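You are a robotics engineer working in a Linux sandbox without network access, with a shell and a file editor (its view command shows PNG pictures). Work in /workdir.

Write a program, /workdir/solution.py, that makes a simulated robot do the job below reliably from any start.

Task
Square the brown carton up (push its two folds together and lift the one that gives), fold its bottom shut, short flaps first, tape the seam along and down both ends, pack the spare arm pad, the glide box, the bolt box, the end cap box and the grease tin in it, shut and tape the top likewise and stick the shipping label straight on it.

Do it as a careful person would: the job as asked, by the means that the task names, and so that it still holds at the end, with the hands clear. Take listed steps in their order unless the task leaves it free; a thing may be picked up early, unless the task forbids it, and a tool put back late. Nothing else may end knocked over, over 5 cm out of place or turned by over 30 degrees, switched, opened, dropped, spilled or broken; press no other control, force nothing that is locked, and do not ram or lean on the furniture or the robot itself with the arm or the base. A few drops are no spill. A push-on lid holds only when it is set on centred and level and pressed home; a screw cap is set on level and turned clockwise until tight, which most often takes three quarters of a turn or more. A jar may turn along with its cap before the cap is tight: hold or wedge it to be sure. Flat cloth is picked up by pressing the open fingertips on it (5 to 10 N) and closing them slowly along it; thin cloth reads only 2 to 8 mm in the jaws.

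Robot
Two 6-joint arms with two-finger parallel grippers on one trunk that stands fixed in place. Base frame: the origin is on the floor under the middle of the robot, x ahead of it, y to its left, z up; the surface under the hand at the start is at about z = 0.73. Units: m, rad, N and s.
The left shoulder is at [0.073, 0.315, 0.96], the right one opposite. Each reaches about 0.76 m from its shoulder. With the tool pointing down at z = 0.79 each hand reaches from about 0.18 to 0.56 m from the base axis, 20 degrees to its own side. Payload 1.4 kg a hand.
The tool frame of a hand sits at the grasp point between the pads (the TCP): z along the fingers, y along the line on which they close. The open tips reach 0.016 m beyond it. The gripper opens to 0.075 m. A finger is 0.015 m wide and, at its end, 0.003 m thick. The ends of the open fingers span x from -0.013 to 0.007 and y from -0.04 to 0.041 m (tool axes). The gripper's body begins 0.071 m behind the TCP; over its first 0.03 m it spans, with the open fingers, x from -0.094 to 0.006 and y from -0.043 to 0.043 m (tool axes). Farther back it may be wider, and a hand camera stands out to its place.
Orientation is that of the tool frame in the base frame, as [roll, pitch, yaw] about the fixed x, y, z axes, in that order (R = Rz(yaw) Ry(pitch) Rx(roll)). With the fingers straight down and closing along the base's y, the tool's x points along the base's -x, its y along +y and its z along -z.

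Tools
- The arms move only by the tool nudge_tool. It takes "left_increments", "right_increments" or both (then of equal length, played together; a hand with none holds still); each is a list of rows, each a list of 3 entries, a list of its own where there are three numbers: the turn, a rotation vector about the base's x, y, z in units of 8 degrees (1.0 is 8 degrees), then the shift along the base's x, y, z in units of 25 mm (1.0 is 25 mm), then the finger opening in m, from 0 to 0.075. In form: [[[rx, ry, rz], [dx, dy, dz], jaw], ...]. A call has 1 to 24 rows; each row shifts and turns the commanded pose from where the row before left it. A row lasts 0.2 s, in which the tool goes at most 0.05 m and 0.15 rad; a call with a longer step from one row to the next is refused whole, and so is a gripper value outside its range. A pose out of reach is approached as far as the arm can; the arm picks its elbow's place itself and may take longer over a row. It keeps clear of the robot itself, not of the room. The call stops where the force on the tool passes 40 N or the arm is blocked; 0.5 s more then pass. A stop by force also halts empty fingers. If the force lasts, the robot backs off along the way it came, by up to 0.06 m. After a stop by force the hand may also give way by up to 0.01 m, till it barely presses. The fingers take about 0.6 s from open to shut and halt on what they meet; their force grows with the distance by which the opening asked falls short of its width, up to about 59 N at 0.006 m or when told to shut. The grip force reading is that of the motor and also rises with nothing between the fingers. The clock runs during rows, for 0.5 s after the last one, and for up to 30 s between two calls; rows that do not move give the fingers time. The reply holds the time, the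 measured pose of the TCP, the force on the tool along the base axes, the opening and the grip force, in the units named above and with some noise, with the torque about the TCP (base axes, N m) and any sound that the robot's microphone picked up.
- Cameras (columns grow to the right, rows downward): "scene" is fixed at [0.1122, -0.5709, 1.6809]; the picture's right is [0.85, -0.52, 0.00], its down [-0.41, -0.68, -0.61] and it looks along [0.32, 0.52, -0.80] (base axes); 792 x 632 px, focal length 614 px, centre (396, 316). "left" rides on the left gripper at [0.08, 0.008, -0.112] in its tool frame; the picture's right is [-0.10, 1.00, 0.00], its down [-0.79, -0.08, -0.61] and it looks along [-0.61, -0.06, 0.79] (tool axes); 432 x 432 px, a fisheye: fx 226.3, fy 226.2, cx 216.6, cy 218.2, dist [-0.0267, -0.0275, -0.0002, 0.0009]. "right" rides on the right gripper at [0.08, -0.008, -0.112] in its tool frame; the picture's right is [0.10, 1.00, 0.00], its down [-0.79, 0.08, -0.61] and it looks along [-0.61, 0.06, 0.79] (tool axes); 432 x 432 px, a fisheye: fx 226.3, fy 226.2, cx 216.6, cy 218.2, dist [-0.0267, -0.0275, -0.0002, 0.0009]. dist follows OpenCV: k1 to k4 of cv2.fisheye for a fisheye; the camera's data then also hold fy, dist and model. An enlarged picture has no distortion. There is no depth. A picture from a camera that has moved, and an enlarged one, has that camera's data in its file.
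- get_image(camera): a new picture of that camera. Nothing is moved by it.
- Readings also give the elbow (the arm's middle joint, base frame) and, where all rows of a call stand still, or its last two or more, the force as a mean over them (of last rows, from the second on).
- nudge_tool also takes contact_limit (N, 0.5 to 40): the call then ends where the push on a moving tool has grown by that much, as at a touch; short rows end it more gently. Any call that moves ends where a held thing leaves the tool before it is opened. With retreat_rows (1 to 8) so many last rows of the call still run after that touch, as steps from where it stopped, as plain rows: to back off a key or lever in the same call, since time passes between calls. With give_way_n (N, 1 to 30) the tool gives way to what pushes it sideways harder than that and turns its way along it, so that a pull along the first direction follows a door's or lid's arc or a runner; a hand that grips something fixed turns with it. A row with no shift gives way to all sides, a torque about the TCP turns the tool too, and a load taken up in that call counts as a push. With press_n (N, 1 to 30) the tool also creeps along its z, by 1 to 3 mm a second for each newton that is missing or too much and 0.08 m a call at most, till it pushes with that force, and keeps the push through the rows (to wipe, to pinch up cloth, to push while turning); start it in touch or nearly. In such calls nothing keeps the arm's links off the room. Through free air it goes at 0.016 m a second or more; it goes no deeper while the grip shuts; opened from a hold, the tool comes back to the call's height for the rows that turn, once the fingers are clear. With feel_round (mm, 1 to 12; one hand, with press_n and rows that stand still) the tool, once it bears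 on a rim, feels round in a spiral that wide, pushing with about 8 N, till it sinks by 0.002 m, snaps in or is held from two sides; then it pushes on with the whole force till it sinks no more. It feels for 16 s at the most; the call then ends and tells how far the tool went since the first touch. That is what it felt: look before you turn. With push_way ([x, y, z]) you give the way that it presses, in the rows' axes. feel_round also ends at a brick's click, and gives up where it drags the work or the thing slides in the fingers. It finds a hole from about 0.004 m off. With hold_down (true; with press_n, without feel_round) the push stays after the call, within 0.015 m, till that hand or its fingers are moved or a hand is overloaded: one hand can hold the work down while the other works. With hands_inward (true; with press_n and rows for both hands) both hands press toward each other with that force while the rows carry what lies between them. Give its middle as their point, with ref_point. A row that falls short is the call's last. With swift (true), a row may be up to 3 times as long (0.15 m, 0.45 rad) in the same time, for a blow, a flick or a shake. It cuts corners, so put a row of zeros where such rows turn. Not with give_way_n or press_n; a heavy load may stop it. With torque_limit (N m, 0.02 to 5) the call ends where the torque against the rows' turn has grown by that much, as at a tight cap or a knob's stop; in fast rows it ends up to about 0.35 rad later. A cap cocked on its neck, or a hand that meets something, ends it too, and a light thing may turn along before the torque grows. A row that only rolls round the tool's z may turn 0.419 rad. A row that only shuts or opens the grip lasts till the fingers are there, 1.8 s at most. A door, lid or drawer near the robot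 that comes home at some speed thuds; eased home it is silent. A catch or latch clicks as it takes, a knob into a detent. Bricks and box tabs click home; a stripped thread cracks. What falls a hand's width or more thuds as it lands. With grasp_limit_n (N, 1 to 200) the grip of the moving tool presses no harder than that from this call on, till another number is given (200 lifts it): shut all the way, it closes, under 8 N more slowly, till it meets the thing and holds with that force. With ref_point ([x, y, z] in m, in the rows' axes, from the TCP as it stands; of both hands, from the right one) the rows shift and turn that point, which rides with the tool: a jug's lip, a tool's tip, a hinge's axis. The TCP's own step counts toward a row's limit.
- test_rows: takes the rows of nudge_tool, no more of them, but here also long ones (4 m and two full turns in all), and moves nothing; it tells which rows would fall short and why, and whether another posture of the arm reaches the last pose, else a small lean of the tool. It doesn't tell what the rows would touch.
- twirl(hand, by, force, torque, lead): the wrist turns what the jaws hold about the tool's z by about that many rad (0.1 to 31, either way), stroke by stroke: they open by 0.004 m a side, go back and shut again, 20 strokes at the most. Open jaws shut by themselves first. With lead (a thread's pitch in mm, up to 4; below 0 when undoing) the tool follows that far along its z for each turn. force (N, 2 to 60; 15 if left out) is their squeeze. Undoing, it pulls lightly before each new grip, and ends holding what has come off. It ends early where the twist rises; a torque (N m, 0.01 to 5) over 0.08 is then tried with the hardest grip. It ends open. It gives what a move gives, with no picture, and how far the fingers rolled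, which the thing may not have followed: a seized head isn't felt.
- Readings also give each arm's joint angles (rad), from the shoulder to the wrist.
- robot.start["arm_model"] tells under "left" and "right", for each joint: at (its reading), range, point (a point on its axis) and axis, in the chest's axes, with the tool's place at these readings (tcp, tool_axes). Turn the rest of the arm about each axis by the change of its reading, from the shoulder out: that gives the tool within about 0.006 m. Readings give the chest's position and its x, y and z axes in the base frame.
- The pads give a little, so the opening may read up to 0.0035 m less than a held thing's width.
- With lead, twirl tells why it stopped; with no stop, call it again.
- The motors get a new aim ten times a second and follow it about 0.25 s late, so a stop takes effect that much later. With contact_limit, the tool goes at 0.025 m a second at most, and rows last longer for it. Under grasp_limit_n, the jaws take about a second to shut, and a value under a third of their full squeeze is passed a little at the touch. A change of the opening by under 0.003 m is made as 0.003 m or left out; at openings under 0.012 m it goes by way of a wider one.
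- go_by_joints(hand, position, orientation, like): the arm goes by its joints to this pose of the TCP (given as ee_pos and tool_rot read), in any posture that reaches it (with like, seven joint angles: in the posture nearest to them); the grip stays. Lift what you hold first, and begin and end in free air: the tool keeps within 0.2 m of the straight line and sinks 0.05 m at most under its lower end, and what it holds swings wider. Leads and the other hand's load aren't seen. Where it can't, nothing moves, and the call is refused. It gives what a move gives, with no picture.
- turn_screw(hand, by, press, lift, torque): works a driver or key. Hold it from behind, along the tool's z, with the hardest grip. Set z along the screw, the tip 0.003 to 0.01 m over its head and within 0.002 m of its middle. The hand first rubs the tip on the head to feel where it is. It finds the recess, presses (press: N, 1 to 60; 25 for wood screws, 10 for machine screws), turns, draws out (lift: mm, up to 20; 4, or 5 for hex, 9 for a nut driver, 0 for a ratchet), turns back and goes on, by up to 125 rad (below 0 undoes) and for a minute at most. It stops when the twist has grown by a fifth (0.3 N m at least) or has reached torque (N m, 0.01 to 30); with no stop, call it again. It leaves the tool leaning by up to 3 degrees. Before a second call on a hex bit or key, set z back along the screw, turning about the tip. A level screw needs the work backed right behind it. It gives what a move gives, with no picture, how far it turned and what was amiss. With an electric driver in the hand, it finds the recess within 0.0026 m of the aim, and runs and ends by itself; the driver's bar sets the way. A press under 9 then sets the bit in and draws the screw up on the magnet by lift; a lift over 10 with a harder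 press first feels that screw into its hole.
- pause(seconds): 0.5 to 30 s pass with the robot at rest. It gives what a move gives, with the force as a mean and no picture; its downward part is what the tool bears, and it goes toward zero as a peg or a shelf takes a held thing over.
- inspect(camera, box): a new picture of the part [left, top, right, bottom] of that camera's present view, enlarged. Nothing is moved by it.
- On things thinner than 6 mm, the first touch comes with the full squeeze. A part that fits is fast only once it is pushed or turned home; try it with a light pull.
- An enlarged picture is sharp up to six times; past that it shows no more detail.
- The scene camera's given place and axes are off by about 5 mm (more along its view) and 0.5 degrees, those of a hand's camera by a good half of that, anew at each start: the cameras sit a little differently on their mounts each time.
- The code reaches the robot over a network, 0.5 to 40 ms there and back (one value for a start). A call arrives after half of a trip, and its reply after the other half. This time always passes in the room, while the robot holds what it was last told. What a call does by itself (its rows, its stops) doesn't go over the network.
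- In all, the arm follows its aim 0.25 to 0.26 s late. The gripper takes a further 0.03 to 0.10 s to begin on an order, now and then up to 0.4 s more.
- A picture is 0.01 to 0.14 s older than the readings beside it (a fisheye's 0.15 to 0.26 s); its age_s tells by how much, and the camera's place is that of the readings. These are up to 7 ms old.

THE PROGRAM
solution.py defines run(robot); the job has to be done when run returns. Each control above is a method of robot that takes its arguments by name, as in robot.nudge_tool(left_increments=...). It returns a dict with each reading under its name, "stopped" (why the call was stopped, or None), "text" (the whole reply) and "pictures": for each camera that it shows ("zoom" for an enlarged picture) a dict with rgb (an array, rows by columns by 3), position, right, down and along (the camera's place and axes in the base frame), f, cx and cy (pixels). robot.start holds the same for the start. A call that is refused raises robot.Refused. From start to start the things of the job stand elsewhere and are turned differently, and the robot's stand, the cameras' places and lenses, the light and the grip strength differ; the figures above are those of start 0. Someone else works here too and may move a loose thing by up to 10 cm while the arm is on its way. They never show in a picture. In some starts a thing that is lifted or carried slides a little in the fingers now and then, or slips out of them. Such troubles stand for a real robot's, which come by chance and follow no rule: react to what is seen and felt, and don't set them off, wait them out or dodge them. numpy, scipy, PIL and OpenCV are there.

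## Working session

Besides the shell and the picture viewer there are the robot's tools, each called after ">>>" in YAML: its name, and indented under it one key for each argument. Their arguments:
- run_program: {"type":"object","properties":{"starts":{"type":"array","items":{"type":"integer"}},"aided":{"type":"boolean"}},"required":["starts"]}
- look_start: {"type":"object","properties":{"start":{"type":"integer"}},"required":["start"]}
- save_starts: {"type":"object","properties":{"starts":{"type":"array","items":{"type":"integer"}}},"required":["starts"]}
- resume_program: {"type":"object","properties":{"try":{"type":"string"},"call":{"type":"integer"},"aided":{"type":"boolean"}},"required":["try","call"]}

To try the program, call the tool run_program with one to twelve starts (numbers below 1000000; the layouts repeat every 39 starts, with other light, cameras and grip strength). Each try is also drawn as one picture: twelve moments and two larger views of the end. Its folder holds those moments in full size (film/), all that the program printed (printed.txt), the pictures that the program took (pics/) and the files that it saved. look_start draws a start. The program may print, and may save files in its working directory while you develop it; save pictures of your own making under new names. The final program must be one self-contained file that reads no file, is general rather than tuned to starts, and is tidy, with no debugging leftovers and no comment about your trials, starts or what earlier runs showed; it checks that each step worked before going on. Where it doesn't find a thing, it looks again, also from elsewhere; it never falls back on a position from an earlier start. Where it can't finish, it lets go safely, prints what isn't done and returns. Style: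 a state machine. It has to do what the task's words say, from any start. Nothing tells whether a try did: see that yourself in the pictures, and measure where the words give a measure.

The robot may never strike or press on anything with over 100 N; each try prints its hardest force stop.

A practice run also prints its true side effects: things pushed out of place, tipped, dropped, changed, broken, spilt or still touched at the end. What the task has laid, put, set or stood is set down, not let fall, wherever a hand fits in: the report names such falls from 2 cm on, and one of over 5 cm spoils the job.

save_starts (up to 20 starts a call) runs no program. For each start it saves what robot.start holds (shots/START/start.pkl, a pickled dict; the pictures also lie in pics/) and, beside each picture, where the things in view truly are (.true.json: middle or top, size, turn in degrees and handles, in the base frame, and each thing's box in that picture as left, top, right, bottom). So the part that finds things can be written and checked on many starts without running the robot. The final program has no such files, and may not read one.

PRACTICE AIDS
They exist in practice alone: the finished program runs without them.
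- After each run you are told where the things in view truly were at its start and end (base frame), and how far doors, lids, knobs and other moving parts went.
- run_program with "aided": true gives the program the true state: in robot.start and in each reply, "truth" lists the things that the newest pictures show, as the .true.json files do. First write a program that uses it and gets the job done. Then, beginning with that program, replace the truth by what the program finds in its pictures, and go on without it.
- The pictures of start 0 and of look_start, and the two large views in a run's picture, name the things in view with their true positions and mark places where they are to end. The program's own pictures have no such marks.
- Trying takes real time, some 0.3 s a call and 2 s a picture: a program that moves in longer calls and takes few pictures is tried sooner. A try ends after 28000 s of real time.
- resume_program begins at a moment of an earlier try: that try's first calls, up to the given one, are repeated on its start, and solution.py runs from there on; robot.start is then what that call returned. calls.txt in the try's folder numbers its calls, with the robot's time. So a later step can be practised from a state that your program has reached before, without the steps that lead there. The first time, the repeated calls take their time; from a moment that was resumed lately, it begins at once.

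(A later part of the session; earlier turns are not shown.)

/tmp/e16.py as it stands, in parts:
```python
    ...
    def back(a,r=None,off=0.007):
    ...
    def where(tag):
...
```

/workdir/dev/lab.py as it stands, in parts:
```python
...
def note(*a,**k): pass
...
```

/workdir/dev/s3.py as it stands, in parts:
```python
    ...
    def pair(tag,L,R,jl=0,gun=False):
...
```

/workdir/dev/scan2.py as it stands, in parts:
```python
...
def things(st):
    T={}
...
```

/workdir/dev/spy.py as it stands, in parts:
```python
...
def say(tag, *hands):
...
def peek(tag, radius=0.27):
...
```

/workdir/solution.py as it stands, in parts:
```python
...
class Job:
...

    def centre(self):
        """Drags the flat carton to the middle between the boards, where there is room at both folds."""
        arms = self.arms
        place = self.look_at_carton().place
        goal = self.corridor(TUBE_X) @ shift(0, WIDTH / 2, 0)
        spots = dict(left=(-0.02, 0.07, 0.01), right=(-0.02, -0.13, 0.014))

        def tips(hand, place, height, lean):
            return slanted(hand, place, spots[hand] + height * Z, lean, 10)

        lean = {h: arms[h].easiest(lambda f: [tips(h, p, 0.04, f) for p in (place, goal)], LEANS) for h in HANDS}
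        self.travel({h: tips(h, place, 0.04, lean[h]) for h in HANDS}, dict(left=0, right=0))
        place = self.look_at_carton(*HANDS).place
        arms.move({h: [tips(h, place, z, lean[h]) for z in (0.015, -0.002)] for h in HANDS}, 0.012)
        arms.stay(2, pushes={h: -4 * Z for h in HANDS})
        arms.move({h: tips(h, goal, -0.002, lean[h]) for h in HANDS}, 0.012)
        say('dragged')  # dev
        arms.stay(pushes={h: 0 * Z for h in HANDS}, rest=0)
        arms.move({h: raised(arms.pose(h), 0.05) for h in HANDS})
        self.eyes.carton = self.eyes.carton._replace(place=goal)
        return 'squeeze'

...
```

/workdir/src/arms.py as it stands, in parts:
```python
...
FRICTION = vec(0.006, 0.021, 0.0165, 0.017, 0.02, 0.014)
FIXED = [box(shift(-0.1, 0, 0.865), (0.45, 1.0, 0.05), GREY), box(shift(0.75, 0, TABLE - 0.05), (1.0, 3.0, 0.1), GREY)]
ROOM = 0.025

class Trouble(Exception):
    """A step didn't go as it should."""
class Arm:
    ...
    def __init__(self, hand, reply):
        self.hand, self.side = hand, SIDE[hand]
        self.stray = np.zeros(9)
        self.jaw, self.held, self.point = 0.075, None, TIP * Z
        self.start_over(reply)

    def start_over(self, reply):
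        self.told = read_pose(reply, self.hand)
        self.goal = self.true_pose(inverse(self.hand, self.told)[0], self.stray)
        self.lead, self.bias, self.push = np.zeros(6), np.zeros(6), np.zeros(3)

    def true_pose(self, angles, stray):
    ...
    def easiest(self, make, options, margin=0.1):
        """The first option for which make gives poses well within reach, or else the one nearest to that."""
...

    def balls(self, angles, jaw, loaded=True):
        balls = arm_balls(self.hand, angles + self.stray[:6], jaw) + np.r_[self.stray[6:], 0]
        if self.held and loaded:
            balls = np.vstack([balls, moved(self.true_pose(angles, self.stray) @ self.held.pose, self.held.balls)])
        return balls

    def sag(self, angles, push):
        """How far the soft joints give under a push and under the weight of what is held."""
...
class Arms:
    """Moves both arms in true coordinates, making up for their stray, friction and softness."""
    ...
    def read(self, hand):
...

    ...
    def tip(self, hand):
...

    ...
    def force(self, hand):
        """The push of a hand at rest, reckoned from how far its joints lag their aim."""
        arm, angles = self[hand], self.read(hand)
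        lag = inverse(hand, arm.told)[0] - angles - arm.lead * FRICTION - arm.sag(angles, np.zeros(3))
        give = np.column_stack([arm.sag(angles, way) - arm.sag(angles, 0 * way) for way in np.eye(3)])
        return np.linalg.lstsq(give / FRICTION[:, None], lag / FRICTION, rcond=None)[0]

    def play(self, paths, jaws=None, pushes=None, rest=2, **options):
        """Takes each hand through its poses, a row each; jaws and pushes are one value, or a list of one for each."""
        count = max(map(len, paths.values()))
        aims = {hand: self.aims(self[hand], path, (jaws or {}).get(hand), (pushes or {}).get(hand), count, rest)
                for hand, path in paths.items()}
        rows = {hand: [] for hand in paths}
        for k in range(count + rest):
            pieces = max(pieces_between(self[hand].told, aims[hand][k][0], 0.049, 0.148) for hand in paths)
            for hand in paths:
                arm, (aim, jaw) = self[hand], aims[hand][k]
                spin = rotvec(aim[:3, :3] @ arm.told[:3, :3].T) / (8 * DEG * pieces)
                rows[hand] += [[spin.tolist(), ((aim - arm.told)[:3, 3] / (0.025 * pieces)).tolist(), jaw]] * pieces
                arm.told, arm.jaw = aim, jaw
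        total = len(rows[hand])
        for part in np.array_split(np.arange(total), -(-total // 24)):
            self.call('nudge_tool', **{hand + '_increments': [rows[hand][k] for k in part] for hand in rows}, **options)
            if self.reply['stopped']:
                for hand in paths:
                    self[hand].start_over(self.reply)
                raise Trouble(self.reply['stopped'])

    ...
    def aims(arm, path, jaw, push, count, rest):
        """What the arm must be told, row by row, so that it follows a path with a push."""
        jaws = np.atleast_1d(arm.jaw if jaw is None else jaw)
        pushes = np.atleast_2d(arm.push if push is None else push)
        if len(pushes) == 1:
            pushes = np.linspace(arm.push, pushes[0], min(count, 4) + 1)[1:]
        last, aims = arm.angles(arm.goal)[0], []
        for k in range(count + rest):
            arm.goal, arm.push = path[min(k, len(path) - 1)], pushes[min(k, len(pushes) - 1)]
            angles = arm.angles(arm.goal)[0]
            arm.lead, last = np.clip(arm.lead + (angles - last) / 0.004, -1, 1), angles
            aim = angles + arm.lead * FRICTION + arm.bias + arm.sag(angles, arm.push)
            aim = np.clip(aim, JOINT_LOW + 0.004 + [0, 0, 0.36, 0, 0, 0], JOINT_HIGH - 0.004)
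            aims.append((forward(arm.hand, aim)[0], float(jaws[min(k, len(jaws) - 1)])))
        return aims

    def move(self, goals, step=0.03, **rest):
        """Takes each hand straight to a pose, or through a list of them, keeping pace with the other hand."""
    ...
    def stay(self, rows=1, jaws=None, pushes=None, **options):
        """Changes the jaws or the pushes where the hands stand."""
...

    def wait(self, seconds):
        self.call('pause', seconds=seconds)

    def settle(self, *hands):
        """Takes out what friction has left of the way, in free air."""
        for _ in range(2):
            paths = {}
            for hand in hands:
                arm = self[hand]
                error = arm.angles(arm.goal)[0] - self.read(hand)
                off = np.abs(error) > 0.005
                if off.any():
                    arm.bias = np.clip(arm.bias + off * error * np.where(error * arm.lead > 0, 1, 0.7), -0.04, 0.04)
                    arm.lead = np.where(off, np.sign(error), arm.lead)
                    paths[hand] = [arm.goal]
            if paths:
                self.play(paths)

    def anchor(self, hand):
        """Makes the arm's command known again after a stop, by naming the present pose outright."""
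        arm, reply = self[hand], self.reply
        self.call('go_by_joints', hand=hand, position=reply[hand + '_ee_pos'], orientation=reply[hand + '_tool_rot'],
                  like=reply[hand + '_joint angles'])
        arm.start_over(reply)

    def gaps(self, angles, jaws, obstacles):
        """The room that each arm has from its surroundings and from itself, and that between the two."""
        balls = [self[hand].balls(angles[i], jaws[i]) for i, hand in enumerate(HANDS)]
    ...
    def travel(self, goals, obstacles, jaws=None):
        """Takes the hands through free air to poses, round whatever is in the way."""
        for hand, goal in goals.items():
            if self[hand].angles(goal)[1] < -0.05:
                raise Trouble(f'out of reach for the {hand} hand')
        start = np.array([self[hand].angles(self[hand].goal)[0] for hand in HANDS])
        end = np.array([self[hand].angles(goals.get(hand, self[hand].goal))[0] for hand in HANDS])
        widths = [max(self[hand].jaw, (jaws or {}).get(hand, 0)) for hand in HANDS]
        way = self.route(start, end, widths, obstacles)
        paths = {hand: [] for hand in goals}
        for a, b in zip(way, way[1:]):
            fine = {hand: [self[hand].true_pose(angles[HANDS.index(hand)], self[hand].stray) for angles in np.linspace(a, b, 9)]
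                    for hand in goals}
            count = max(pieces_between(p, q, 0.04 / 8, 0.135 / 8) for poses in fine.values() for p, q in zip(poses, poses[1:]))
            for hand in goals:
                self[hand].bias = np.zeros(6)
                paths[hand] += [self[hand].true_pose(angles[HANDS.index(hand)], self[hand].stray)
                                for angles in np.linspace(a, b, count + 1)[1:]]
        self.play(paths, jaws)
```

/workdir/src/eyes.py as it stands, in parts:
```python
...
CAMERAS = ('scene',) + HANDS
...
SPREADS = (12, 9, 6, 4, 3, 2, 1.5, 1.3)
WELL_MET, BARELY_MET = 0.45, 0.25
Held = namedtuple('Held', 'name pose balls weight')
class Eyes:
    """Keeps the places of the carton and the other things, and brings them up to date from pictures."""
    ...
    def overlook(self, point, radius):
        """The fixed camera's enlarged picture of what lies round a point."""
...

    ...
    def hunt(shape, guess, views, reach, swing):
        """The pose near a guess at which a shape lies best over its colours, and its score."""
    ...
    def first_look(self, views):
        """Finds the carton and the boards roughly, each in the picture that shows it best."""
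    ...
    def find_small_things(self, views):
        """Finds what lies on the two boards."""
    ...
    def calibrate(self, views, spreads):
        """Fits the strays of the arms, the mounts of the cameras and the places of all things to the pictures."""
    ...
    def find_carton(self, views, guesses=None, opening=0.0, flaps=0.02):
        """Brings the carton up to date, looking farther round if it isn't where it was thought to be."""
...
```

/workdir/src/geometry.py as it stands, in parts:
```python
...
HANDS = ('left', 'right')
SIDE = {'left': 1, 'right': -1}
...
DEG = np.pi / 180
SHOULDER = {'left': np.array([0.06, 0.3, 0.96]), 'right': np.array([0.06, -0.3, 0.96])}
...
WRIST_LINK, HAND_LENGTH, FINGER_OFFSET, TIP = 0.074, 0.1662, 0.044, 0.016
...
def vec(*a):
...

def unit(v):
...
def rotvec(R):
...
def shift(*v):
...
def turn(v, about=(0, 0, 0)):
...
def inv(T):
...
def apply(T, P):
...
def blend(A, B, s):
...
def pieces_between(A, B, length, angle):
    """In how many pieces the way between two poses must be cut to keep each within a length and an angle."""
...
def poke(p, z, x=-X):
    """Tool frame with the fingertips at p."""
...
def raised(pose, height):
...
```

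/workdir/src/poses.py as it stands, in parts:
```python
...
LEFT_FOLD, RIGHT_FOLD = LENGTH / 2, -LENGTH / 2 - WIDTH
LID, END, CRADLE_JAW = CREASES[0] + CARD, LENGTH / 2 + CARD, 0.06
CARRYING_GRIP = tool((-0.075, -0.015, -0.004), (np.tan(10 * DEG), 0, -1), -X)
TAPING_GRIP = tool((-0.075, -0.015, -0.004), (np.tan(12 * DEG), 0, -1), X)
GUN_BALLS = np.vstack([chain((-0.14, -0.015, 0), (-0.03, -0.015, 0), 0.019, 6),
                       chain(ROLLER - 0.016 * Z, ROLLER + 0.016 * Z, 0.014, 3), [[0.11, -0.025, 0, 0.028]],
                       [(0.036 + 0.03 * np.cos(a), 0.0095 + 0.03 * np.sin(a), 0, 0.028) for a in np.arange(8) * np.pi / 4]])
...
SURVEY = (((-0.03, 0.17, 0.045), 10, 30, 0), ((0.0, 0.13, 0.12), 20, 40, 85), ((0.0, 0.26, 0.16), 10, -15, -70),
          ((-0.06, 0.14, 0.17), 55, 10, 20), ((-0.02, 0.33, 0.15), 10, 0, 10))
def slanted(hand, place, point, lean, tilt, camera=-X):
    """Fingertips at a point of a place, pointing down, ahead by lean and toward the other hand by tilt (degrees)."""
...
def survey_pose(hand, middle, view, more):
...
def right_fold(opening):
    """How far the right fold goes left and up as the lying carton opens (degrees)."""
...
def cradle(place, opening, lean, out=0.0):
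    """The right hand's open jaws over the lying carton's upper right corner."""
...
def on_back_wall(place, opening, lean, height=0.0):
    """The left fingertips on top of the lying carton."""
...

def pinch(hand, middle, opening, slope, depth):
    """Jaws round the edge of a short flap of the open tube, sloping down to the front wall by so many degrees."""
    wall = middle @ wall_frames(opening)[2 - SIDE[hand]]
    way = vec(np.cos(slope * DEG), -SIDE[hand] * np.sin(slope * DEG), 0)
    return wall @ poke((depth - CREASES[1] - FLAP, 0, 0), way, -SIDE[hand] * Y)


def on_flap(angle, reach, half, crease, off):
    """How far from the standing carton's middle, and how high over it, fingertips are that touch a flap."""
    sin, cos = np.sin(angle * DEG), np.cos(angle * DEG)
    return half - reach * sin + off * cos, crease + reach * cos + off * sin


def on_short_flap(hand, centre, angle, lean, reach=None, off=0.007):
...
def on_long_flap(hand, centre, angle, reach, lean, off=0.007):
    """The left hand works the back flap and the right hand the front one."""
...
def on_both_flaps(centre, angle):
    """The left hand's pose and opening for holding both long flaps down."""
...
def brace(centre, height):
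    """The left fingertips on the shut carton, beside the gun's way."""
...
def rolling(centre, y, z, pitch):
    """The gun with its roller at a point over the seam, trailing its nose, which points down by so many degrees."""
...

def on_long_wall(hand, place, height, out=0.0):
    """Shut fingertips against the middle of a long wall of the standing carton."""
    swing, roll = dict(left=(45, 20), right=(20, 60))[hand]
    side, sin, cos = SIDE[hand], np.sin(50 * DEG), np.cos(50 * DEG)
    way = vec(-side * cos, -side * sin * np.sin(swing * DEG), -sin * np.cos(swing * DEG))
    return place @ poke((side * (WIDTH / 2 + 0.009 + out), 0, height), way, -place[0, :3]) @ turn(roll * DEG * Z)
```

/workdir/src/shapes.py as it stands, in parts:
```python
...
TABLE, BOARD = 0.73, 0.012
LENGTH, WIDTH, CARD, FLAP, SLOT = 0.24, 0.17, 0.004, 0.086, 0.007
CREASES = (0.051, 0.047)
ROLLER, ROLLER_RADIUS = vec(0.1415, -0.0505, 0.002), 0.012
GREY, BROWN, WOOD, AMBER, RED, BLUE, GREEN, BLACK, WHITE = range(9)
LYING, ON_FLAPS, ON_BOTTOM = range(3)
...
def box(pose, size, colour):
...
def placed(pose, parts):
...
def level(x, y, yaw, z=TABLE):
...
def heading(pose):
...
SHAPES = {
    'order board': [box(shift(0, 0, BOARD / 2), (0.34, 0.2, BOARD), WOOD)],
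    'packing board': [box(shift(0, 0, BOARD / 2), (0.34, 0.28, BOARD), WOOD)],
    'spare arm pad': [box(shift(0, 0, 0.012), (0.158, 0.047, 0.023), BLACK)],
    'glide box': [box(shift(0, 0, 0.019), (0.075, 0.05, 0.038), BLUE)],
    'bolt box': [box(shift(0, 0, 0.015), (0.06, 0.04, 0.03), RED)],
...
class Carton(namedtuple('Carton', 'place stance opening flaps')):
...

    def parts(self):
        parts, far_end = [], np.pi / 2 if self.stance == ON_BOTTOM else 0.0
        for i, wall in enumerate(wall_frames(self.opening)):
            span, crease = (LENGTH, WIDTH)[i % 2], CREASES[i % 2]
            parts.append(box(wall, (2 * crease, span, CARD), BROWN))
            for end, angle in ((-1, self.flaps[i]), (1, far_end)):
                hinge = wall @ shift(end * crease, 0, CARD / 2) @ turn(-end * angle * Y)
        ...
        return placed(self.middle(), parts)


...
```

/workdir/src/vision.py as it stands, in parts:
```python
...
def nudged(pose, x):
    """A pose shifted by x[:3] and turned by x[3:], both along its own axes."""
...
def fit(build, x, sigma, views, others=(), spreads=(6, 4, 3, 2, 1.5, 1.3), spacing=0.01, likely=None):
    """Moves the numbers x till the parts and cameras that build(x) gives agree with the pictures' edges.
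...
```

```bash
cd /workdir; cp -r src src_old_$(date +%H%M); python3 - <<'E'
import re
s=open('src/arms.py').read()
s=s.replace("""        self.stray = np.zeros(9)
        self.jaw, self.held, self.point = 0.075, None, TIP * Z
        self.start_over(reply)
""","""        self.stray, self.friction = np.zeros(9), np.array([FRICTION, FRICTION])
        self.jaw, self.held, self.point, self.lost = 0.075, None, TIP * Z, False
        self.start_over(reply)
""")
s=s.replace("""        self.lead, self.bias, self.push = np.zeros(6), np.zeros(6), np.zeros(3)
""","""        self.lead, self.push = np.zeros(6), np.zeros(3)

    def lag(self):
        \"\"\"How far friction keeps each joint behind its aim, after the way it went last.\"\"\"
        return self.lead * np.where(self.lead > 0, *self.friction)
""")
s=s.replace("""    def balls(self, angles, jaw, loaded=True):""","""    def eased(self, make, options=range(0, 60, 2)):
        \"\"\"The pose that make gives for the easiest option.\"\"\"
        return make(self.easiest(make, options))

    def above(self, pose, height):
        \"\"\"A pose so much higher, leaning back toward the shoulder as far as the arm needs.\"\"\"
        high = raised(pose, height)
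        axis = unit(np.cross(high[:3, 3] - SHOULDER[self.hand], Z))
        return self.eased(lambda lean: turn(lean * DEG * axis, high[:3, 3]) @ high)

    def balls(self, angles, jaw, loaded=True):""")
s=s.replace("arm.lead * FRICTION - arm.sag(angles, np.zeros(3))","arm.lag() - arm.sag(angles, np.zeros(3))")
s=s.replace("angles + arm.lead * FRICTION + arm.bias + arm.sag","angles + arm.lag() + arm.sag")
s=s.replace("""                    arm.bias = np.clip(arm.bias + off * error * np.where(error * arm.lead > 0, 1, 0.7), -0.04, 0.04)
""","""                    learnt = off * error * np.array([arm.lead == 1, arm.lead == -1]) * arm.lead
                    arm.friction = np.clip(arm.friction + learnt, -0.01, 0.05)
""")
s=s.replace("""                self[hand].bias = np.zeros(6)
""","")
s=s.replace("""                for hand in paths:
                    self[hand].start_over(self.reply)
""","""                for hand in paths:
                    self[hand].start_over(self.reply)
                    self[hand].lost = True
""")
s=s.replace("""        arm.start_over(reply)

    def gaps""","""        arm.start_over(reply)
        arm.lost = False

    def gaps""")
s=s.replace("""                raise Trouble(f'out of reach for the {hand} hand')
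""","""                raise Trouble(f'out of reach for the {hand} hand')
            self[hand].friction = (self[hand].friction + FRICTION) / 2
""")
s=s.replace("""        self.play(paths, jaws)
""","""        self.play(paths, jaws)
        for hand in goals:
            if self[hand].lost:
                self.anchor(hand)
                self.move({hand: goals[hand]})
""")
s=s.replace("""    def wait(self, seconds):""","""    def ease_off(self, *hands):
        \"\"\"Takes the pushes off, and lets the hands stay where they have got to.\"\"\"
        self.play({hand: [self.pose(hand)] * 2 for hand in hands}, pushes={hand: 0 * Z for hand in hands}, rest=0)

    def wait(self, seconds):""")
s=s.replace("""FIXED = [box(shift(-0.1, 0, 0.865), (0.45, 1.0, 0.05), GREY), box(shift(0.75, 0, TABLE - 0.05), (1.0, 3.0, 0.1), GREY)]
""","""# The plate that the arms stand on, the table, and the back of the table where the leaflet stands.
FIXED = [box(shift(-0.1, 0, 0.865), (0.45, 1.0, 0.05), GREY), box(shift(0.75, 0, TABLE - 0.05), (1.0, 3.0, 0.1), GREY),
         box(shift(0.85, 0, TABLE + 0.12), (0.26, 0.5, 0.24), GREY)]
""")
open('src/arms.py','w').write(s)

s=open('src/eyes.py').read()
s+='''
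    def adjust(self, shape, pose, sigma, views, *but):
        """The pose near a guess at which a shape agrees best with the pictures; sigma goes by the guess's own axes."""
        cameras = [view.pose for view in views]
        x, _, met = fit(lambda x: (placed(nudged(pose, x), shape), cameras), np.zeros(6), np.add(sigma, 1e-5), views,
                        self.parts(*but), SPREADS, 0.006)
        return nudged(pose, x), met

    def find(self, name, views):
        """Brings a thing's place up to date, looking farther round if it isn't where it was thought to be."""
        shape, guess, sigma = SHAPES[name], self.things[name], (0.015, 0.015, 0.002, 0, 0, 0.12)
        found = [self.adjust(shape, guess, sigma, views, name)]
        if found[0][1] < WELL_MET:
            guess, _ = self.hunt(shape, guess, views, 0.13, 0 if name == 'grease tin' else np.pi / 2)
            found.append(self.adjust(shape, guess, np.add(sigma, [0, 0, 0.006, 0, 0, 0]), views, name))
        pose, met = max(found, key=lambda pair: pair[1])
        note('find', met=[m for _, m in found], thing=(name, pose), views=views)  # dev
        if met < BARELY_MET:
            raise Trouble(f"can't make out the {name}")
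        self.things[name] = pose
        return pose

    def find_held(self, hand, views):
        """Brings up to date how a thing sits in the jaws: it may have slid or swivelled between them."""
        arm, tool_pose = self.arms[hand], self.arms.pose(hand)
        held = arm.held
        sigma = (0.006, 0.001, 0.006, 0.01, 0.1, 0.01)
        moved_tool, met = self.adjust(placed(held.pose, SHAPES[held.name]), tool_pose, sigma, views, held.name)
        note('held', met=met, thing=(held.name, moved_tool @ held.pose), views=views, moved=(inv(tool_pose) @ moved_tool)[:3, 3] * 1000, turned=rotvec((inv(tool_pose) @ moved_tool)[:3, :3]) / DEG)  # dev
        if met >= BARELY_MET:
            arm.held = held._replace(pose=inv(tool_pose) @ moved_tool @ held.pose)
'''
open('src/eyes.py','w').write(s)

s=open('src/poses.py').read()
s=s.replace('''def on_flap(angle''','''def tipped(start, end, angle, lift):
    """The tube's middle on its way from lying at start to standing at end, as it turns over its far flaps' edges."""
    share, a = angle / 90, angle * DEG
    spot = apply(start, -PINCHED * X)
    spot += min(1, 1.8 * share) * (end[:3, 3] - spot)
    yaw = heading(start) + share ** 2 * (heading(end) - heading(start))
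    z = TABLE + (PINCHED + CREASES[0] + FLAP) * np.sin(a) + (WIDTH / 2 + CARD) * np.cos(a) + lift
    return level(spot[0], spot[1], yaw, z) @ turn(a * Y) @ shift(PINCHED * X)


def on_flap(angle''')
s=s.replace('''LID, END, CRADLE_JAW = CREASES[0] + CARD, LENGTH / 2 + CARD, 0.06
''','''LID, END, CRADLE_JAW, PINCH_DEPTH = CREASES[0] + CARD, LENGTH / 2 + CARD, 0.06, 0.018
PINCHED = CREASES[1] + FLAP - PINCH_DEPTH
''')
s=s.replace('def pinch(hand, middle, opening, slope, depth):','def pinch(hand, middle, opening, slope, depth=PINCH_DEPTH):')
s=s[:s.index('def on_long_wall')]+'''def on_long_wall(hand, place, height, swing, out=0.0):
    """Shut fingertips against the middle of a long wall of the standing carton, swung along it by so many degrees."""
    side, sin, cos = SIDE[hand], np.sin(50 * DEG), np.cos(50 * DEG)
    way = vec(-side * cos, -side * sin * np.sin(swing * DEG), -sin * np.cos(swing * DEG))
    pose = place @ poke((side * (WIDTH / 2 + 0.009 + out), 0, height), way, -place[0, :3])
    return pose @ turn(dict(left=20, right=60)[hand] * DEG * Z)


def on_label(label, back=0.0, up=0.0):
    """Jaws round the near end of the label."""
    return label @ poke((-0.039 - back, 0, up), (1, 0, -np.tan(20 * DEG)), -Y)
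'''
open('src/poses.py','w').write(s)
s=open('src/shapes.py').read()
s=s.replace('''    def parts(self):
        parts, far_end''','''    def centre(self):
        """The standing carton's middle, with z up."""
        return raised(self.place, self.middle()[2, 3] - TABLE)

    def parts(self):
        parts, far_end''')
open('src/shapes.py','w').write(s)
E
cat > src/job.py <<'E'


# ---------------------------------------------------------------- the job

LEANS = range(4, 60, 2)
TUBE_X = 0.52
GUN_TURNED = shift(-0.085, -0.085, 0) @ turn(65 * DEG * Z)
# For each thing that is picked up: its width between the jaws, its weight and the squeeze that it bears.
HANDLING = {'gun': (0.022, 4.3, 200), 'spare arm pad': (0.048, 2.0, 12), 'glide box': (0.05, 2.4, 12),
            'bolt box': (0.04, 1.0, 12), 'grease tin': (0.052, 1.0, 12), 'end cap box': (0.055, 2.0, 12)}
# The load goes in as two stacks in the middle, out of the flaps' way: how far across, how high, turned by how much.
PACKING = {'spare arm pad': (0.034, 0.0, 90), 'glide box': (-0.034, 0.0, 90), 'bolt box': (0.034, 0.024, 90),
           'grease tin': (-0.034, 0.038, 90), 'end cap box': (0.034, 0.054, 0)}


class Job:
    """The states of the job: each does one step, checks it and names the next."""

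    def __init__(self, robot):
        self.arms = Arms(robot)
        self.eyes = Eyes(robot, self.arms)
        self.home, self.packed, self.tries = {}, [], Counter()

    def travel(self, goals, jaws=None):
        held = [self.arms[hand].held.name for hand in HANDS if self.arms[hand].held]
        self.arms.travel(goals, self.eyes.parts(*held), jaws)

    def park(self, *hands):
        self.travel({hand: park(hand) for hand in hands})

    def look_at_carton(self, *hands, **unsure):
        views = self.eyes.overlook(self.eyes.carton.middle()[:3, 3], 0.3) + self.eyes.look(*hands)
        return self.eyes.find_carton(views, **unsure)

    def look_at(self, name, *hands):
        return self.eyes.find(name, self.eyes.overlook(self.eyes.things[name][:3, 3], 0.25) + self.eyes.look(*hands))

    def expect(self, **changes):
        """Notes what a move should have made of the carton, for the next look to start from."""
        self.eyes.carton = self.eyes.carton._replace(**changes)

    def corridor(self, x):
        """The place midway between the two boards at x, turned along them."""
        lines = []
        for name, side in (('order board', 1), ('packing board', -1)):
            board = self.eyes.things[name]
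            slope = np.tan(heading(board))
            across = SHAPES[name][0].half[1] * np.hypot(1, slope)
            lines.append((board[1, 3] + slope * (x - board[0, 3]) - side * across, np.arctan(slope)))
        return level(x, *np.mean(lines, 0))

    def station(self):
        """Where the carton stands while it is shut and taped: there both hands get at its flaps and its seam."""
        y = np.clip(self.corridor(0.45)[1, 3], -0.05, 0.04)
        return level(0.46, y, (56 + 130 * y) * DEG)

    def take(self, hand, name, grips):
        """Picks a thing up from above, by that one of the grips which the arm reaches best."""
        arms, arm = self.arms, self.arms[hand]
        width, weight, squeeze = HANDLING[name]
        pose, seen = None, self.eyes.things[name]
        while pose is None or pieces_between(pose, seen, 0.02, 0.25) > 1:
            pose = seen
            grip = arm.easiest(lambda grip: pose @ grip, grips, 0.5)
            self.travel({hand: arm.above(pose @ grip, 0.08)}, {hand: min(width + 0.028, 0.075)})
            seen = self.look_at(name, hand)
        for height, step in ((0.035, 0.03), (0.0, 0.012)):
            arms.move({hand: raised(seen @ grip, height)}, step)
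            arms.settle(hand)
        arms.stay(5, jaws={hand: 0}, grasp_limit_n=squeeze)
        say('grip', hand)  # dev
        if abs(arms.opening(hand) - width) > 0.006:
            raise Trouble(f'the jaws missed the {name}')
        balls = GUN_BALLS if name == 'gun' else cover(SHAPES[name][0])
        arm.held = Held(name, inv(arms.pose(hand)) @ seen, balls, weight)
        arms.move({hand: arm.above(arm.goal, 0.05)})

    def put(self, hand, pose, wider):
        """Sets down what a hand holds close over its place, and opens the jaws by so much."""
        arms, arm = self.arms, self.arms[hand]
        name, goal = arm.held.name, pose @ inv(arm.held.pose)
        arms.move({hand: raised(goal, 0.012)}, 0.018)
        arms.settle(hand)
        arms.move({hand: raised(goal, -0.003)}, 0.006)
        say('set', hand)  # dev
        self.eyes.things[name], arm.held, arm.point = pose, None, TIP * Z
        arms.stay(3, jaws={hand: HANDLING[name][0] + wider})

    def put_gun(self, pose):
        arm = self.arms['right']
        self.travel(dict(right=arm.above(pose @ inv(arm.held.pose), 0.05)))
        self.eyes.find_held('right', self.eyes.overlook(pose[:3, 3], 0.25) + self.eyes.look('right'))
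        self.put('right', pose, 0.028)
        self.arms.move(dict(right=arm.above(arm.goal, 0.08)))
        if pieces_between(self.look_at('gun', 'right'), pose, 0.03, 0.3) > 1:
            raise Trouble("the gun doesn't lie where it was set")

    def drag(self, spots, start, goal, press):
        """Drags a flat thing from a place to a goal, under fingertips that spots(hand, place, height) sets on it."""
        arms, hands = self.arms, list(press)
        arms.move({h: [spots(h, start, 0.015), spots(h, start, -0.002)] for h in hands}, 0.012)
        arms.stay(2, pushes={h: -press[h] * Z for h in hands})
        places = [blend(start, goal, share) for share in np.linspace(0, 1, 1 + pieces_between(start, goal, 0.012, 0.06))]
        for gain in (1, 2, 2):
            left = {h: (spots(h, goal, 0)[:3, 3] - arms.pose(h)[:3, 3]) * [1, 1, 0] for h in hands}
            say('drag', *hands)  # dev
            if max(map(np.linalg.norm, left.values())) < 0.008:
                break
            pushes = {h: press[h] * (0.25 * gain * left[h] / max(np.linalg.norm(left[h]), 0.015) - Z) for h in hands}
            arms.play({h: [spots(h, place, -0.002) for place in places] for h in hands}, pushes=pushes)
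            places = [goal] * 3
        arms.ease_off(*hands)
        arms.move({h: arms[h].above(arms.pose(h), 0.05) for h in hands})

    def survey(self):
        """Finds everything, and learns from the same pictures how arms and cameras stray."""
        arms, eyes = self.arms, self.eyes
        self.park(*HANDS)
        views = eyes.look(*CAMERAS)
        eyes.first_look(views)
        eyes.calibrate(views, (14, 10, 7, 5, 3))
        eyes.find_small_things(views)
        middle = eyes.carton.middle()[:3, 3]
        for view in SURVEY:
            self.travel({h: arms[h].eased(lambda more: survey_pose(h, middle, view, more), range(0, 50, 5)) for h in HANDS})
            views += eyes.look(*HANDS)
        self.travel({hand: park(hand) for hand in HANDS}, dict(left=0, right=0))
        eyes.calibrate(views, (10, 7, 5, 3))
        eyes.find_small_things(views[:3] + views[-2:])
        met = eyes.calibrate(views, (4, 3, 2, 1.5, 1.3))
        note('survey', met=met, views=views)  # dev
        if met < WELL_MET:
            raise Trouble("the pictures don't agree")
        return 'turn_gun'

    def turn_gun(self):
        """Turns the gun on its board, out of the carton's way and to where it can be taken for taping."""
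        if not self.arms['right'].held:
            self.take('right', 'gun', [CARRYING_GRIP])
            self.home.setdefault('gun', self.eyes.things['gun'])
        self.put_gun(self.home['gun'] @ GUN_TURNED)
        return 'centre'

    def centre(self):
        """Drags the flat carton to the middle between the boards, where there is room at both folds."""
        arms = self.arms
        place = self.look_at_carton().place
        goal = self.corridor(TUBE_X) @ shift(0, WIDTH / 2, 0)
        spots = dict(left=(-0.02, 0.07, 0.01), right=(-0.02, -0.13, 0.014))

        def tips(hand, place, height, lean=None):
            return slanted(hand, place, spots[hand] + height * Z, lean or leans[hand], 10)

        leans = {h: arms[h].easiest(lambda lean: [tips(h, p, 0.04, lean) for p in (place, goal)], LEANS) for h in HANDS}
        self.travel({h: tips(h, place, 0.04) for h in HANDS}, dict(left=0, right=0))
        self.drag(tips, self.look_at_carton(*HANDS).place, goal, dict(left=4, right=4))
        self.expect(place=goal)
        if pieces_between(self.look_at_carton(*HANDS).place, goal, 0.02, 0.1) > 1:
            raise Trouble("the carton isn't between the boards")
        return 'squeeze'

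    def at_fold(self, hand, place, y, z):
        """Shut fingertips beside the lying carton, toed in so that one corner of them meets its fold."""
        tilt, toe = dict(left=(26, 8), right=(16, -4))[hand]
        toed = place @ shift(-0.03, y, 0) @ turn(toe * DEG * Z)
        return self.arms[hand].eased(lambda lean: slanted(hand, toed, z * Z, lean, tilt), LEANS)

    def touch_down(self, place, spots):
        """Sets fingertips on the table beside the carton's folds, and tells where they are from its place."""
        arms = self.arms
        arms.move({h: self.at_fold(h, place, y, 0.02) for h, y in spots.items()})
        arms.settle(*spots)
        arms.move({h: self.at_fold(h, place, y, -0.002) for h, y in spots.items()}, 0.008)
        arms.stay(2, pushes={h: -3 * Z for h in spots})
        return {h: apply(inv(place), arms.tip(h)) for h in spots}

    def squeeze(self):
        """Pushes the folds together till the carton gives, and lifts the right one."""
        arms, spots = self.arms, dict(left=LEFT_FOLD + 0.009, right=RIGHT_FOLD - 0.011)
        self.travel({h: self.at_fold(h, self.eyes.carton.place, spots[h], 0.035) for h in HANDS}, dict(left=0, right=0))
        place = self.look_at_carton(*HANDS).place
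        floor = self.touch_down(place, spots)['right'][2]

        def at(hand):
            return apply(inv(place), arms.tip(hand))

        # Only a push on the lower edge of the upper layer opens the carton: any higher or lower just tilts it.
        aim = floor + 0.008
        for _ in range(4):
            arms.move(dict(right=[self.at_fold('right', place, RIGHT_FOLD - out, aim) for out in (0.016, 0.008)]), 0.005,
                      pushes=dict(right=0 * Z))
            arms.move(dict(right=self.at_fold('right', place, RIGHT_FOLD + 0.009, aim)), 0.005)
            too_high = at('right')[2] - floor - 0.0095
            note('clamp', left=at('left') * 1000, right=at('right') * 1000, floor=floor * 1000, over=(at('right')[2] - floor) * 1000, span=(at('left') - at('right'))[1] * 1000)  # dev
            if abs(too_high) < 0.0018:
                break
            aim -= 0.8 * too_high
        stop, grip, across = at('left'), at('right'), place[:3, 1]

        def press(force, openings, step=0.008):
            """Lifts the right fold under a push, and tells how much nearer the hands are than that push explains."""
            rights = [self.at_fold('right', place, *(grip + right_fold(a) + 0.00033 * force * Y)[1:]) for a in openings]
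            arms.move(dict(left=self.at_fold('left', place, stop[1] - 0.00033 * force, stop[2] - 0.003), right=rights), step,
                      pushes=dict(left=-3 * Z - force * across, right=force * across))
            return np.linalg.norm(stop - grip) - np.linalg.norm(at('left') - at('right')) - 0.0008 * force

        most = min(17 + 4 * self.tries['squeeze'], 29)
        for force, opening in [(4, 2), (7, 3), (7, 11)] + [(force, 11) for force in np.linspace(10, most, most // 3 - 2)]:
            nearer = press(force, [opening])
            peek('f%d nearer %.1f' % (force, nearer * 1000))  # dev
            if nearer > 0.012:
                raise Trouble('a fingertip slipped off its fold')
        for force, opening in ((12, 16), (10, 22), (7, 35)):
            nearer = press(force, [opening])
        peek('gave nearer %.1f' % (nearer * 1000))  # dev
        if nearer > 0.009:
            press(4, (40, 45, 50), 0.012)
            press(2, range(55, 86, 5), 0.012)
            peek('upright')  # dev
        press(0, range(80 if nearer > 0.009 else 30, 10, -10), 0.025)
        arms.ease_off(*HANDS)
        arms.move(dict(left=raised(arms.pose('left'), 0.04), right=shift(0.04 * Z - 0.015 * across) @ arms.pose('right')))
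        guesses = [self.eyes.carton._replace(opening=a * DEG) for a in (4, 20)]
        if self.look_at_carton(*HANDS, guesses=guesses, opening=0.1).opening < 10 * DEG:
            raise Trouble("the carton didn't give")
        return 'square_up'

    def square_up(self):
        """Lifts the right fold till the carton is square, and on past that, so that it stays open."""
        arms, carton = self.arms, self.eyes.carton
        right, start = arms['right'], max(carton.opening / DEG - 5, 12)

        def held(place, opening, out=0.0):
            return right.eased(lambda lean: cradle(place, opening, lean, out), range(14, 60, 2))

        def on_top(opening, height=0.0):
            return arms['left'].eased(lambda lean: on_back_wall(place, opening, lean, height), range(10, 60, 2))

        self.travel(dict(left=self.at_fold('left', carton.place, LEFT_FOLD + 0.009, 0.035),
                         right=raised(held(carton.place, start, 0.02), 0.02)), dict(left=0, right=CRADLE_JAW))
        place = self.look_at_carton(*HANDS, opening=0.05).place
        stop = self.touch_down(place, dict(left=LEFT_FOLD + 0.009))['left']
        arms.move(dict(right=held(place, start, 0.02)), 0.015)
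        arms.move(dict(right=held(place, start, -0.005)), 0.01)
        place, across = place @ shift(0, stop[1] - LEFT_FOLD - 0.006, 0), place[:3, 1]
        arms.play(dict(right=[held(place, a) for a in np.arange(start + 3, 62, 4)]), pushes=dict(right=3 * across))
        arms.play(dict(right=[held(place, a) for a in range(62, 91, 4)]), pushes=dict(right=1.5 * across - 2 * Z))
        peek('ninety')  # dev
        arms.move(dict(left=self.at_fold('left', place, LEFT_FOLD + 0.006, 0.018), right=held(place, 90)), 0.008,
                  pushes=dict(left=0 * Z, right=1.5 * across - Z))
        place = place @ shift(0, np.clip(self.station()[1, 3] - place[1, 3], -0.16, 0), 0)
        arms.move(dict(left=self.at_fold('left', place, LEFT_FOLD + 0.002, 0.018), right=held(place, 90)), 0.012)
        arms.move(dict(right=held(place, 92)), pushes=dict(right=1.5 * across - 3 * Z))
        self.expect(place=place, opening=np.pi / 2)
        arms.move(dict(left=[self.at_fold('left', place, LEFT_FOLD + 0.04, z) for z in (0.06, 0.21)] + [on_top(90, 0.03)]))
        carton = self.look_at_carton('left', opening=0.1)
        if carton.opening < 70 * DEG:
            raise Trouble('the fold slipped out of the jaws')
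        place, across = carton.place, carton.place[:3, 1]
        arms.move(dict(left=on_top(carton.opening / DEG, -0.002)), 0.008)
        arms.stay(2, pushes=dict(left=across - 4 * Z))
        arms.move(dict(right=[shift(up * Z - out * across) @ right.goal for out, up in ((0.03, 0.02), (0.09, 0.07))]),
                  pushes=dict(right=0 * Z))
        arms.play(dict(left=[on_top(a) for a in range(92, 113, 4)]))
        arms.play(dict(left=[on_top(a) for a in range(116, 141, 4)]), pushes=dict(left=-Z))
        peek('over')  # dev
        arms.play(dict(left=[on_top(a, 0.006) for a in range(136, 102, -4)] + [on_top(100, 0.03), on_top(100, 0.07)]),
                  pushes=dict(left=0 * Z))
        guesses = [self.eyes.carton._replace(opening=a * DEG) for a in (40, 60, 80, 100)]
        if not 60 * DEG < self.look_at_carton(*HANDS, guesses=guesses, opening=0.15).opening < 115 * DEG:
            raise Trouble("the carton doesn't stay square")
        return 'stand_up'

    def stand_up(self):
        """Takes the tube by its two short bottom flaps and stands it at the station, bottom up."""
        arms, carton, end = self.arms, self.eyes.carton, self.station()
        slopes = {h: arms[h].easiest(lambda s: pinch(h, carton.middle(), carton.opening, s, -0.015), range(30, 70, 2), 0.06)
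                  for h in HANDS}
        self.travel({h: pinch(h, carton.middle(), carton.opening, slopes[h], -0.015) for h in HANDS}, dict(left=0.04, right=0.04))
        carton = self.look_at_carton(*HANDS, opening=0.1)
        for depth in (-0.01, PINCH_DEPTH):
            arms.move({h: pinch(h, carton.middle(), carton.opening, slopes[h], depth) for h in HANDS}, 0.012)
            arms.settle(*HANDS)
        arms.stay(5, jaws=dict(left=0, right=0), grasp_limit_n=20)
        say('pinch')  # dev
        start = level(*carton.middle()[:2, 3], heading(carton.place))

        def hold(hand, angle, lift):
            return pinch(hand, tipped(start, end, angle, lift), np.pi / 2, slopes[hand])

        def carry(stages):
            arms.move({h: [hold(h, *stage) for stage in stages] for h in HANDS})
            say('carried')  # dev
            peek('carried')  # dev
            if min(map(arms.opening, HANDS)) < 0.001:
                raise Trouble('a flap slipped out of the jaws')

        carry([(a, 0.015) for a in range(4, 45, 4)] + [(48, 0.008), (50, 0)])
        for hand in HANDS:
            arms.stay(2, jaws={hand: 0.016})
            slopes[hand] = arms[hand].easiest(lambda s: [pinch(hand, tipped(start, end, a, 0.01), np.pi / 2, s) for a in (50, 90)],
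                                              range(-16, -44, -2))
            arms.move({hand: hold(hand, 50, 0)})
            arms.stay(4, jaws={hand: 0})
        carry([(a, 0.006) for a in range(54, 91, 4)] + [(90, -0.002)])
        arms.stay(2, jaws=dict(left=0.03, right=0.03))
        arms.move({h: arms[h].above(arms[h].goal, 0.04) for h in HANDS})
        self.expect(place=end, stance=ON_FLAPS, opening=np.pi / 2)
        self.look_at_carton(*HANDS, opening=0.15)
        return 'fold_short'

    def fold_short(self):
        """Folds the short flaps in, and keeps them bent well past flat till they hardly spring back."""
        arms, carton = self.arms, self.eyes.carton

        def at(hand, angle, *more):
            return arms[hand].eased(lambda lean: on_short_flap(hand, centre, angle, lean, *more))

        def reached(hand):
            _, y, z = apply(inv(centre), arms.tip(hand))
            inward, up = LENGTH / 2 - SIDE[hand] * y, z - CREASES[1]
            return (np.arctan2(inward, up) + np.arcsin(0.007 / np.hypot(inward, up))) / DEG

        centre, first = carton.centre(), dict(zip(HANDS, np.clip(carton.flaps[1::2] / DEG, 0, 80)))
        self.travel({h: at(h, first[h], 0.068, 0.025) for h in HANDS}, dict(left=0, right=0))
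        centre = self.look_at_carton(*HANDS, opening=0.05).centre()
        arms.move({h: at(h, first[h], 0.068, 0.02) for h in HANDS})
        arms.play({h: [at(h, a) for a in np.linspace(first[h], 140, 29)] for h in HANDS})
        aim = dict(left=150, right=150)
        pushes = {h: 2.5 * unit(SIDE[h] * centre[:3, 1] - 0.8 * Z) for h in HANDS}
        for _ in range(4):
            arms.play({h: [at(h, aim[h])] * 3 for h in HANDS}, pushes=pushes)
            peek('bend %.0f %.0f' % tuple(map(reached, HANDS)))  # dev
            if min(map(reached, HANDS)) > 147:
                break
            aim = {h: aim[h] + np.clip(151 - reached(h), 0, 8) for h in HANDS}
        arms.wait(30)
        peek('held')  # dev
        arms.play({h: [at(h, a) for a in range(140, 59, -10)] for h in HANDS}, pushes={h: 0 * Z for h in HANDS})
        self.expect(opening=np.pi / 2, flaps=vec(0, 90, 0, 90) * DEG)
        if self.look_at_carton(*HANDS, opening=0.03, flaps=0.1).flaps[1::2].min() < 80 * DEG:
            raise Trouble('a short flap springs up too far')
        return 'fold_long'

    def fold_long(self):
        """Folds the long flaps by turns, each hand bracing the carton against the other, and creases them."""
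        arms, centre = self.arms, self.eyes.carton.centre()

        def at(hand, angle, reach, *more):
            return arms[hand].eased(lambda lean: on_long_flap(hand, centre, angle, reach, lean, *more))

        self.travel(dict(left=at('left', 0, 0.075, 0.025), right=at('right', 0, 0.052, 0.025)), dict(left=0, right=0))
        centre = self.look_at_carton(*HANDS, flaps=0.05).centre()
        arms.move(dict(left=at('left', 0, 0.075, 0.02), right=at('right', 0, 0.052, 0.02)))
        # For the back flap and then the front one: its angle, how far from its crease it is pushed, and how hard.
        keys = np.array([(0, 0.075, 0, 0, 0.05, 0), (16, 0.075, 5.2, 10, 0.05, 5), (34, 0.074, 5.4, 10, 0.05, 4.5),
                         (24, 0.074, 2, 4, 0.05, 2), (24, 0.05, 2, 4, 0.075, 1.5), (30, 0.05, 6, 16, 0.075, 5.2),
                         (30, 0.05, 5, 50, 0.072, 5.5), (30, 0.072, 4, 48, 0.072, 5), (50, 0.07, 5.6, 52, 0.07, 5.6),
                         (70, 0.067, 5.8, 70, 0.067, 5.8), (90, 0.066, 6, 90, 0.066, 6)]).reshape(-1, 2, 3)
        for a, b in zip(keys, keys[1:]):
            rows = dict(zip(HANDS, np.linspace(a, b, int(max(np.abs(b - a)[:, 0].max(), 12) / 4) + 1)[1:].swapaxes(0, 1)))
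            arms.play({h: [at(h, angle, reach) for angle, reach, _ in rows[h]] for h in HANDS}, rest=0,
                      pushes={h: [-push * (SIDE[h] * np.cos(angle * DEG) * centre[:3, 0] + np.sin(angle * DEG) * Z)
                                  for angle, _, push in rows[h]] for h in HANDS})
            if b[0, 0] in (34, 50, 90) or b[1, 0] == 50:  # dev
                peek('stroke %d %d' % (b[0, 0], b[1, 0]))  # dev
        arms.wait(15)
        arms.move({h: [shift(SIDE[h] * out * centre[:3, 0] + up * Z) @ arms[h].goal for out, up in ((0.015, 0.04), (0.03, 0.08))]
                   for h in HANDS}, pushes={h: 0 * Z for h in HANDS})
        guesses = [self.eyes.carton._replace(flaps=vec(a, 90, a, 90) * DEG) for a in (10, 50)]
        if self.look_at_carton(*HANDS, guesses=guesses, flaps=0.15).flaps[::2].min() < 35 * DEG:
            raise Trouble("a long flap didn't fold")
        return 'tape'

    def tape(self):
        """Holds the long flaps shut and runs the gun up one end, along the seam and down the other end."""
        arms, eyes, gun = self.arms, self.eyes, self.arms['right']
        if not gun.held:
            self.park('left')
            self.take('right', 'gun', [TAPING_GRIP])
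        centre, steer, wall, top = eyes.carton.centre(), 0.0, END + ROLLER_RADIUS, LID + ROLLER_RADIUS

        def aim(y, z, pitch):
            return rolling(centre @ shift(steer, 0, 0), y, z, pitch) @ inv(gun.held.pose)

        def look():
            views = eyes.overlook(centre[:3, 3], 0.35) + eyes.look(*HANDS)
            eyes.find_held('right', views)
            gun.point = apply(gun.held.pose, ROLLER)
            return eyes.find_carton(views, flaps=0.05).centre()

        def roll(stations, push, hold=None):
            """Takes the roller through stations (y, z, pitch) with a push (y, z), steering it onto the seam."""
            nonlocal steer
            pushes = dict(right=centre[:3, 1:3] @ push)
            if hold:
                pushes['left'] = centre[:3, 1:3] @ hold
            for station in stations:
                arms.move({**{h: arms[h].goal for h in pushes}, 'right': aim(*station)}, 0.012, pushes=pushes, rest=1)
                off = apply(inv(centre), arms.tip('right'))
                steer = np.clip(steer - 0.5 * off[0], -0.03, 0.03)
                note('  roll', at=(off * 1000).round(), steer=round(steer * 1000), F=centre[:3, :3].T @ arms.force('right'), heard=arms.heard[-1])  # dev

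        self.travel(dict(left=raised(on_both_flaps(centre, 52)[0], 0.035), right=aim(-wall - 0.035, 0.02, 88)), dict(left=0.072))
        centre = look()
        arms.move(dict(left=raised(on_both_flaps(centre, 52)[0], 0.025)))
        arms.settle('left')
        angles = np.arange(48, 93, 4)
        poses, jaws = zip(*(on_both_flaps(centre, a) for a in angles))
        arms.play(dict(left=poses), dict(left=jaws), dict(left=-np.outer(np.interp(angles, (52, 90), (0, 13)), Z)))
        self.expect(flaps=np.full(4, np.pi / 2))
        centre = look()
        arms.move(dict(right=aim(-wall - 0.01, 0.001, 88)))
        arms.settle('right')
        heard = len(arms.heard)
        roll([(-wall, 0.001, 88)], (3, 0), (-1.5, -13))
        roll([(-wall, z, 88) for z in np.linspace(0.001, 0.05, 6)], (6, 0.5), (-3, -13))
        roll([(-wall, LID + 0.004, 88)], (1, 0), (0, -13))
        roll([(-END - 0.006, top + 0.002, 86), (-END + 0.008, top + 0.002, 84)], (0, 0))
        roll([(y, top, 82) for y in np.linspace(-0.115, -0.01, 11)], (1, -7))
        arms.move(dict(left=shift(0.02 * centre[:3, 1] + 0.03 * Z) @ arms['left'].goal), pushes=dict(left=0 * Z))
        arms.move(dict(left=brace(centre, 0.03)), jaws=dict(left=0))
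        centre = look()
        arms.move(dict(left=brace(centre, 0.003)), 0.01)
        arms.stay(2, pushes=dict(left=-12 * Z))
        roll([(y, top, np.interp(y, (0, 0.12), (78, 36))) for y in np.linspace(0, 0.115, 12)], (1, -7))
        roll([(0.117, top, 36), (END + 0.006, top + 0.002, 34), (wall + 0.002, LID + 0.002, 32), (wall + 0.002, LID - 0.008, 32)], (0, 0))
        roll([(wall, LID - 0.008, 32)], (-3, 0), (1.5, -12))
        roll([(wall, z, 32) for z in np.linspace(LID - 0.008, -0.003, 6)], (-6, -0.5), (3, -12))
        for pitch in range(40, 75, 4):
            roll([(wall, -0.003, pitch)], (-5, 0))
            if 'snap' in arms.heard[-1]:
                break
        note('taped', rips=sum('rip' in sound for sound in arms.heard[heard:]), snaps=sum('snap' in sound for sound in arms.heard[heard:]))  # dev
        roll([(wall + 0.025, 0.005, 45)], (0, 0), (0, -12))
        arms.move(dict(left=brace(centre, 0.04)), pushes=dict(left=0 * Z))
        self.park('left')
        arms.move(dict(right=aim(wall + 0.025, 0.11, 45)))
        return 'lay_gun'

    def lay_gun(self):
        """Lays the gun on its board, turned as it was taken."""
        self.put_gun(self.home['gun'] @ GUN_TURNED)
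        self.look_at_carton('left', flaps=0.1)
        return 'turn_over' if self.eyes.carton.stance == ON_FLAPS else 'return_gun'

    def clasp(self, height, goal, squeeze):
        """Takes the standing carton between two fingertips. Returns its place and a way to carry it to other places."""
        arms, place = self.arms, self.eyes.carton.place
        swings = {h: arms[h].easiest(lambda s: [on_long_wall(h, p, z, s) for p, z in ((place, height), goal)],
                                     np.arange(0, 40, 5) + dict(left=45, right=20)[h]) for h in HANDS}

        def carry(stages, step=0.012, out=0.0, squeeze=squeeze, drag=0.0):
            """Takes the fingertips through stages: a place, a height and a spin about the line between them."""
            ways = {h: [p @ turn(spin * DEG * X, z * Z) @ on_long_wall(h, np.eye(4), z, swings[h], out) for p, z, spin in stages] for h in HANDS}
            return ways

        return place

    def turn_over(self):
        return None
E
```

```text
(no output)
```

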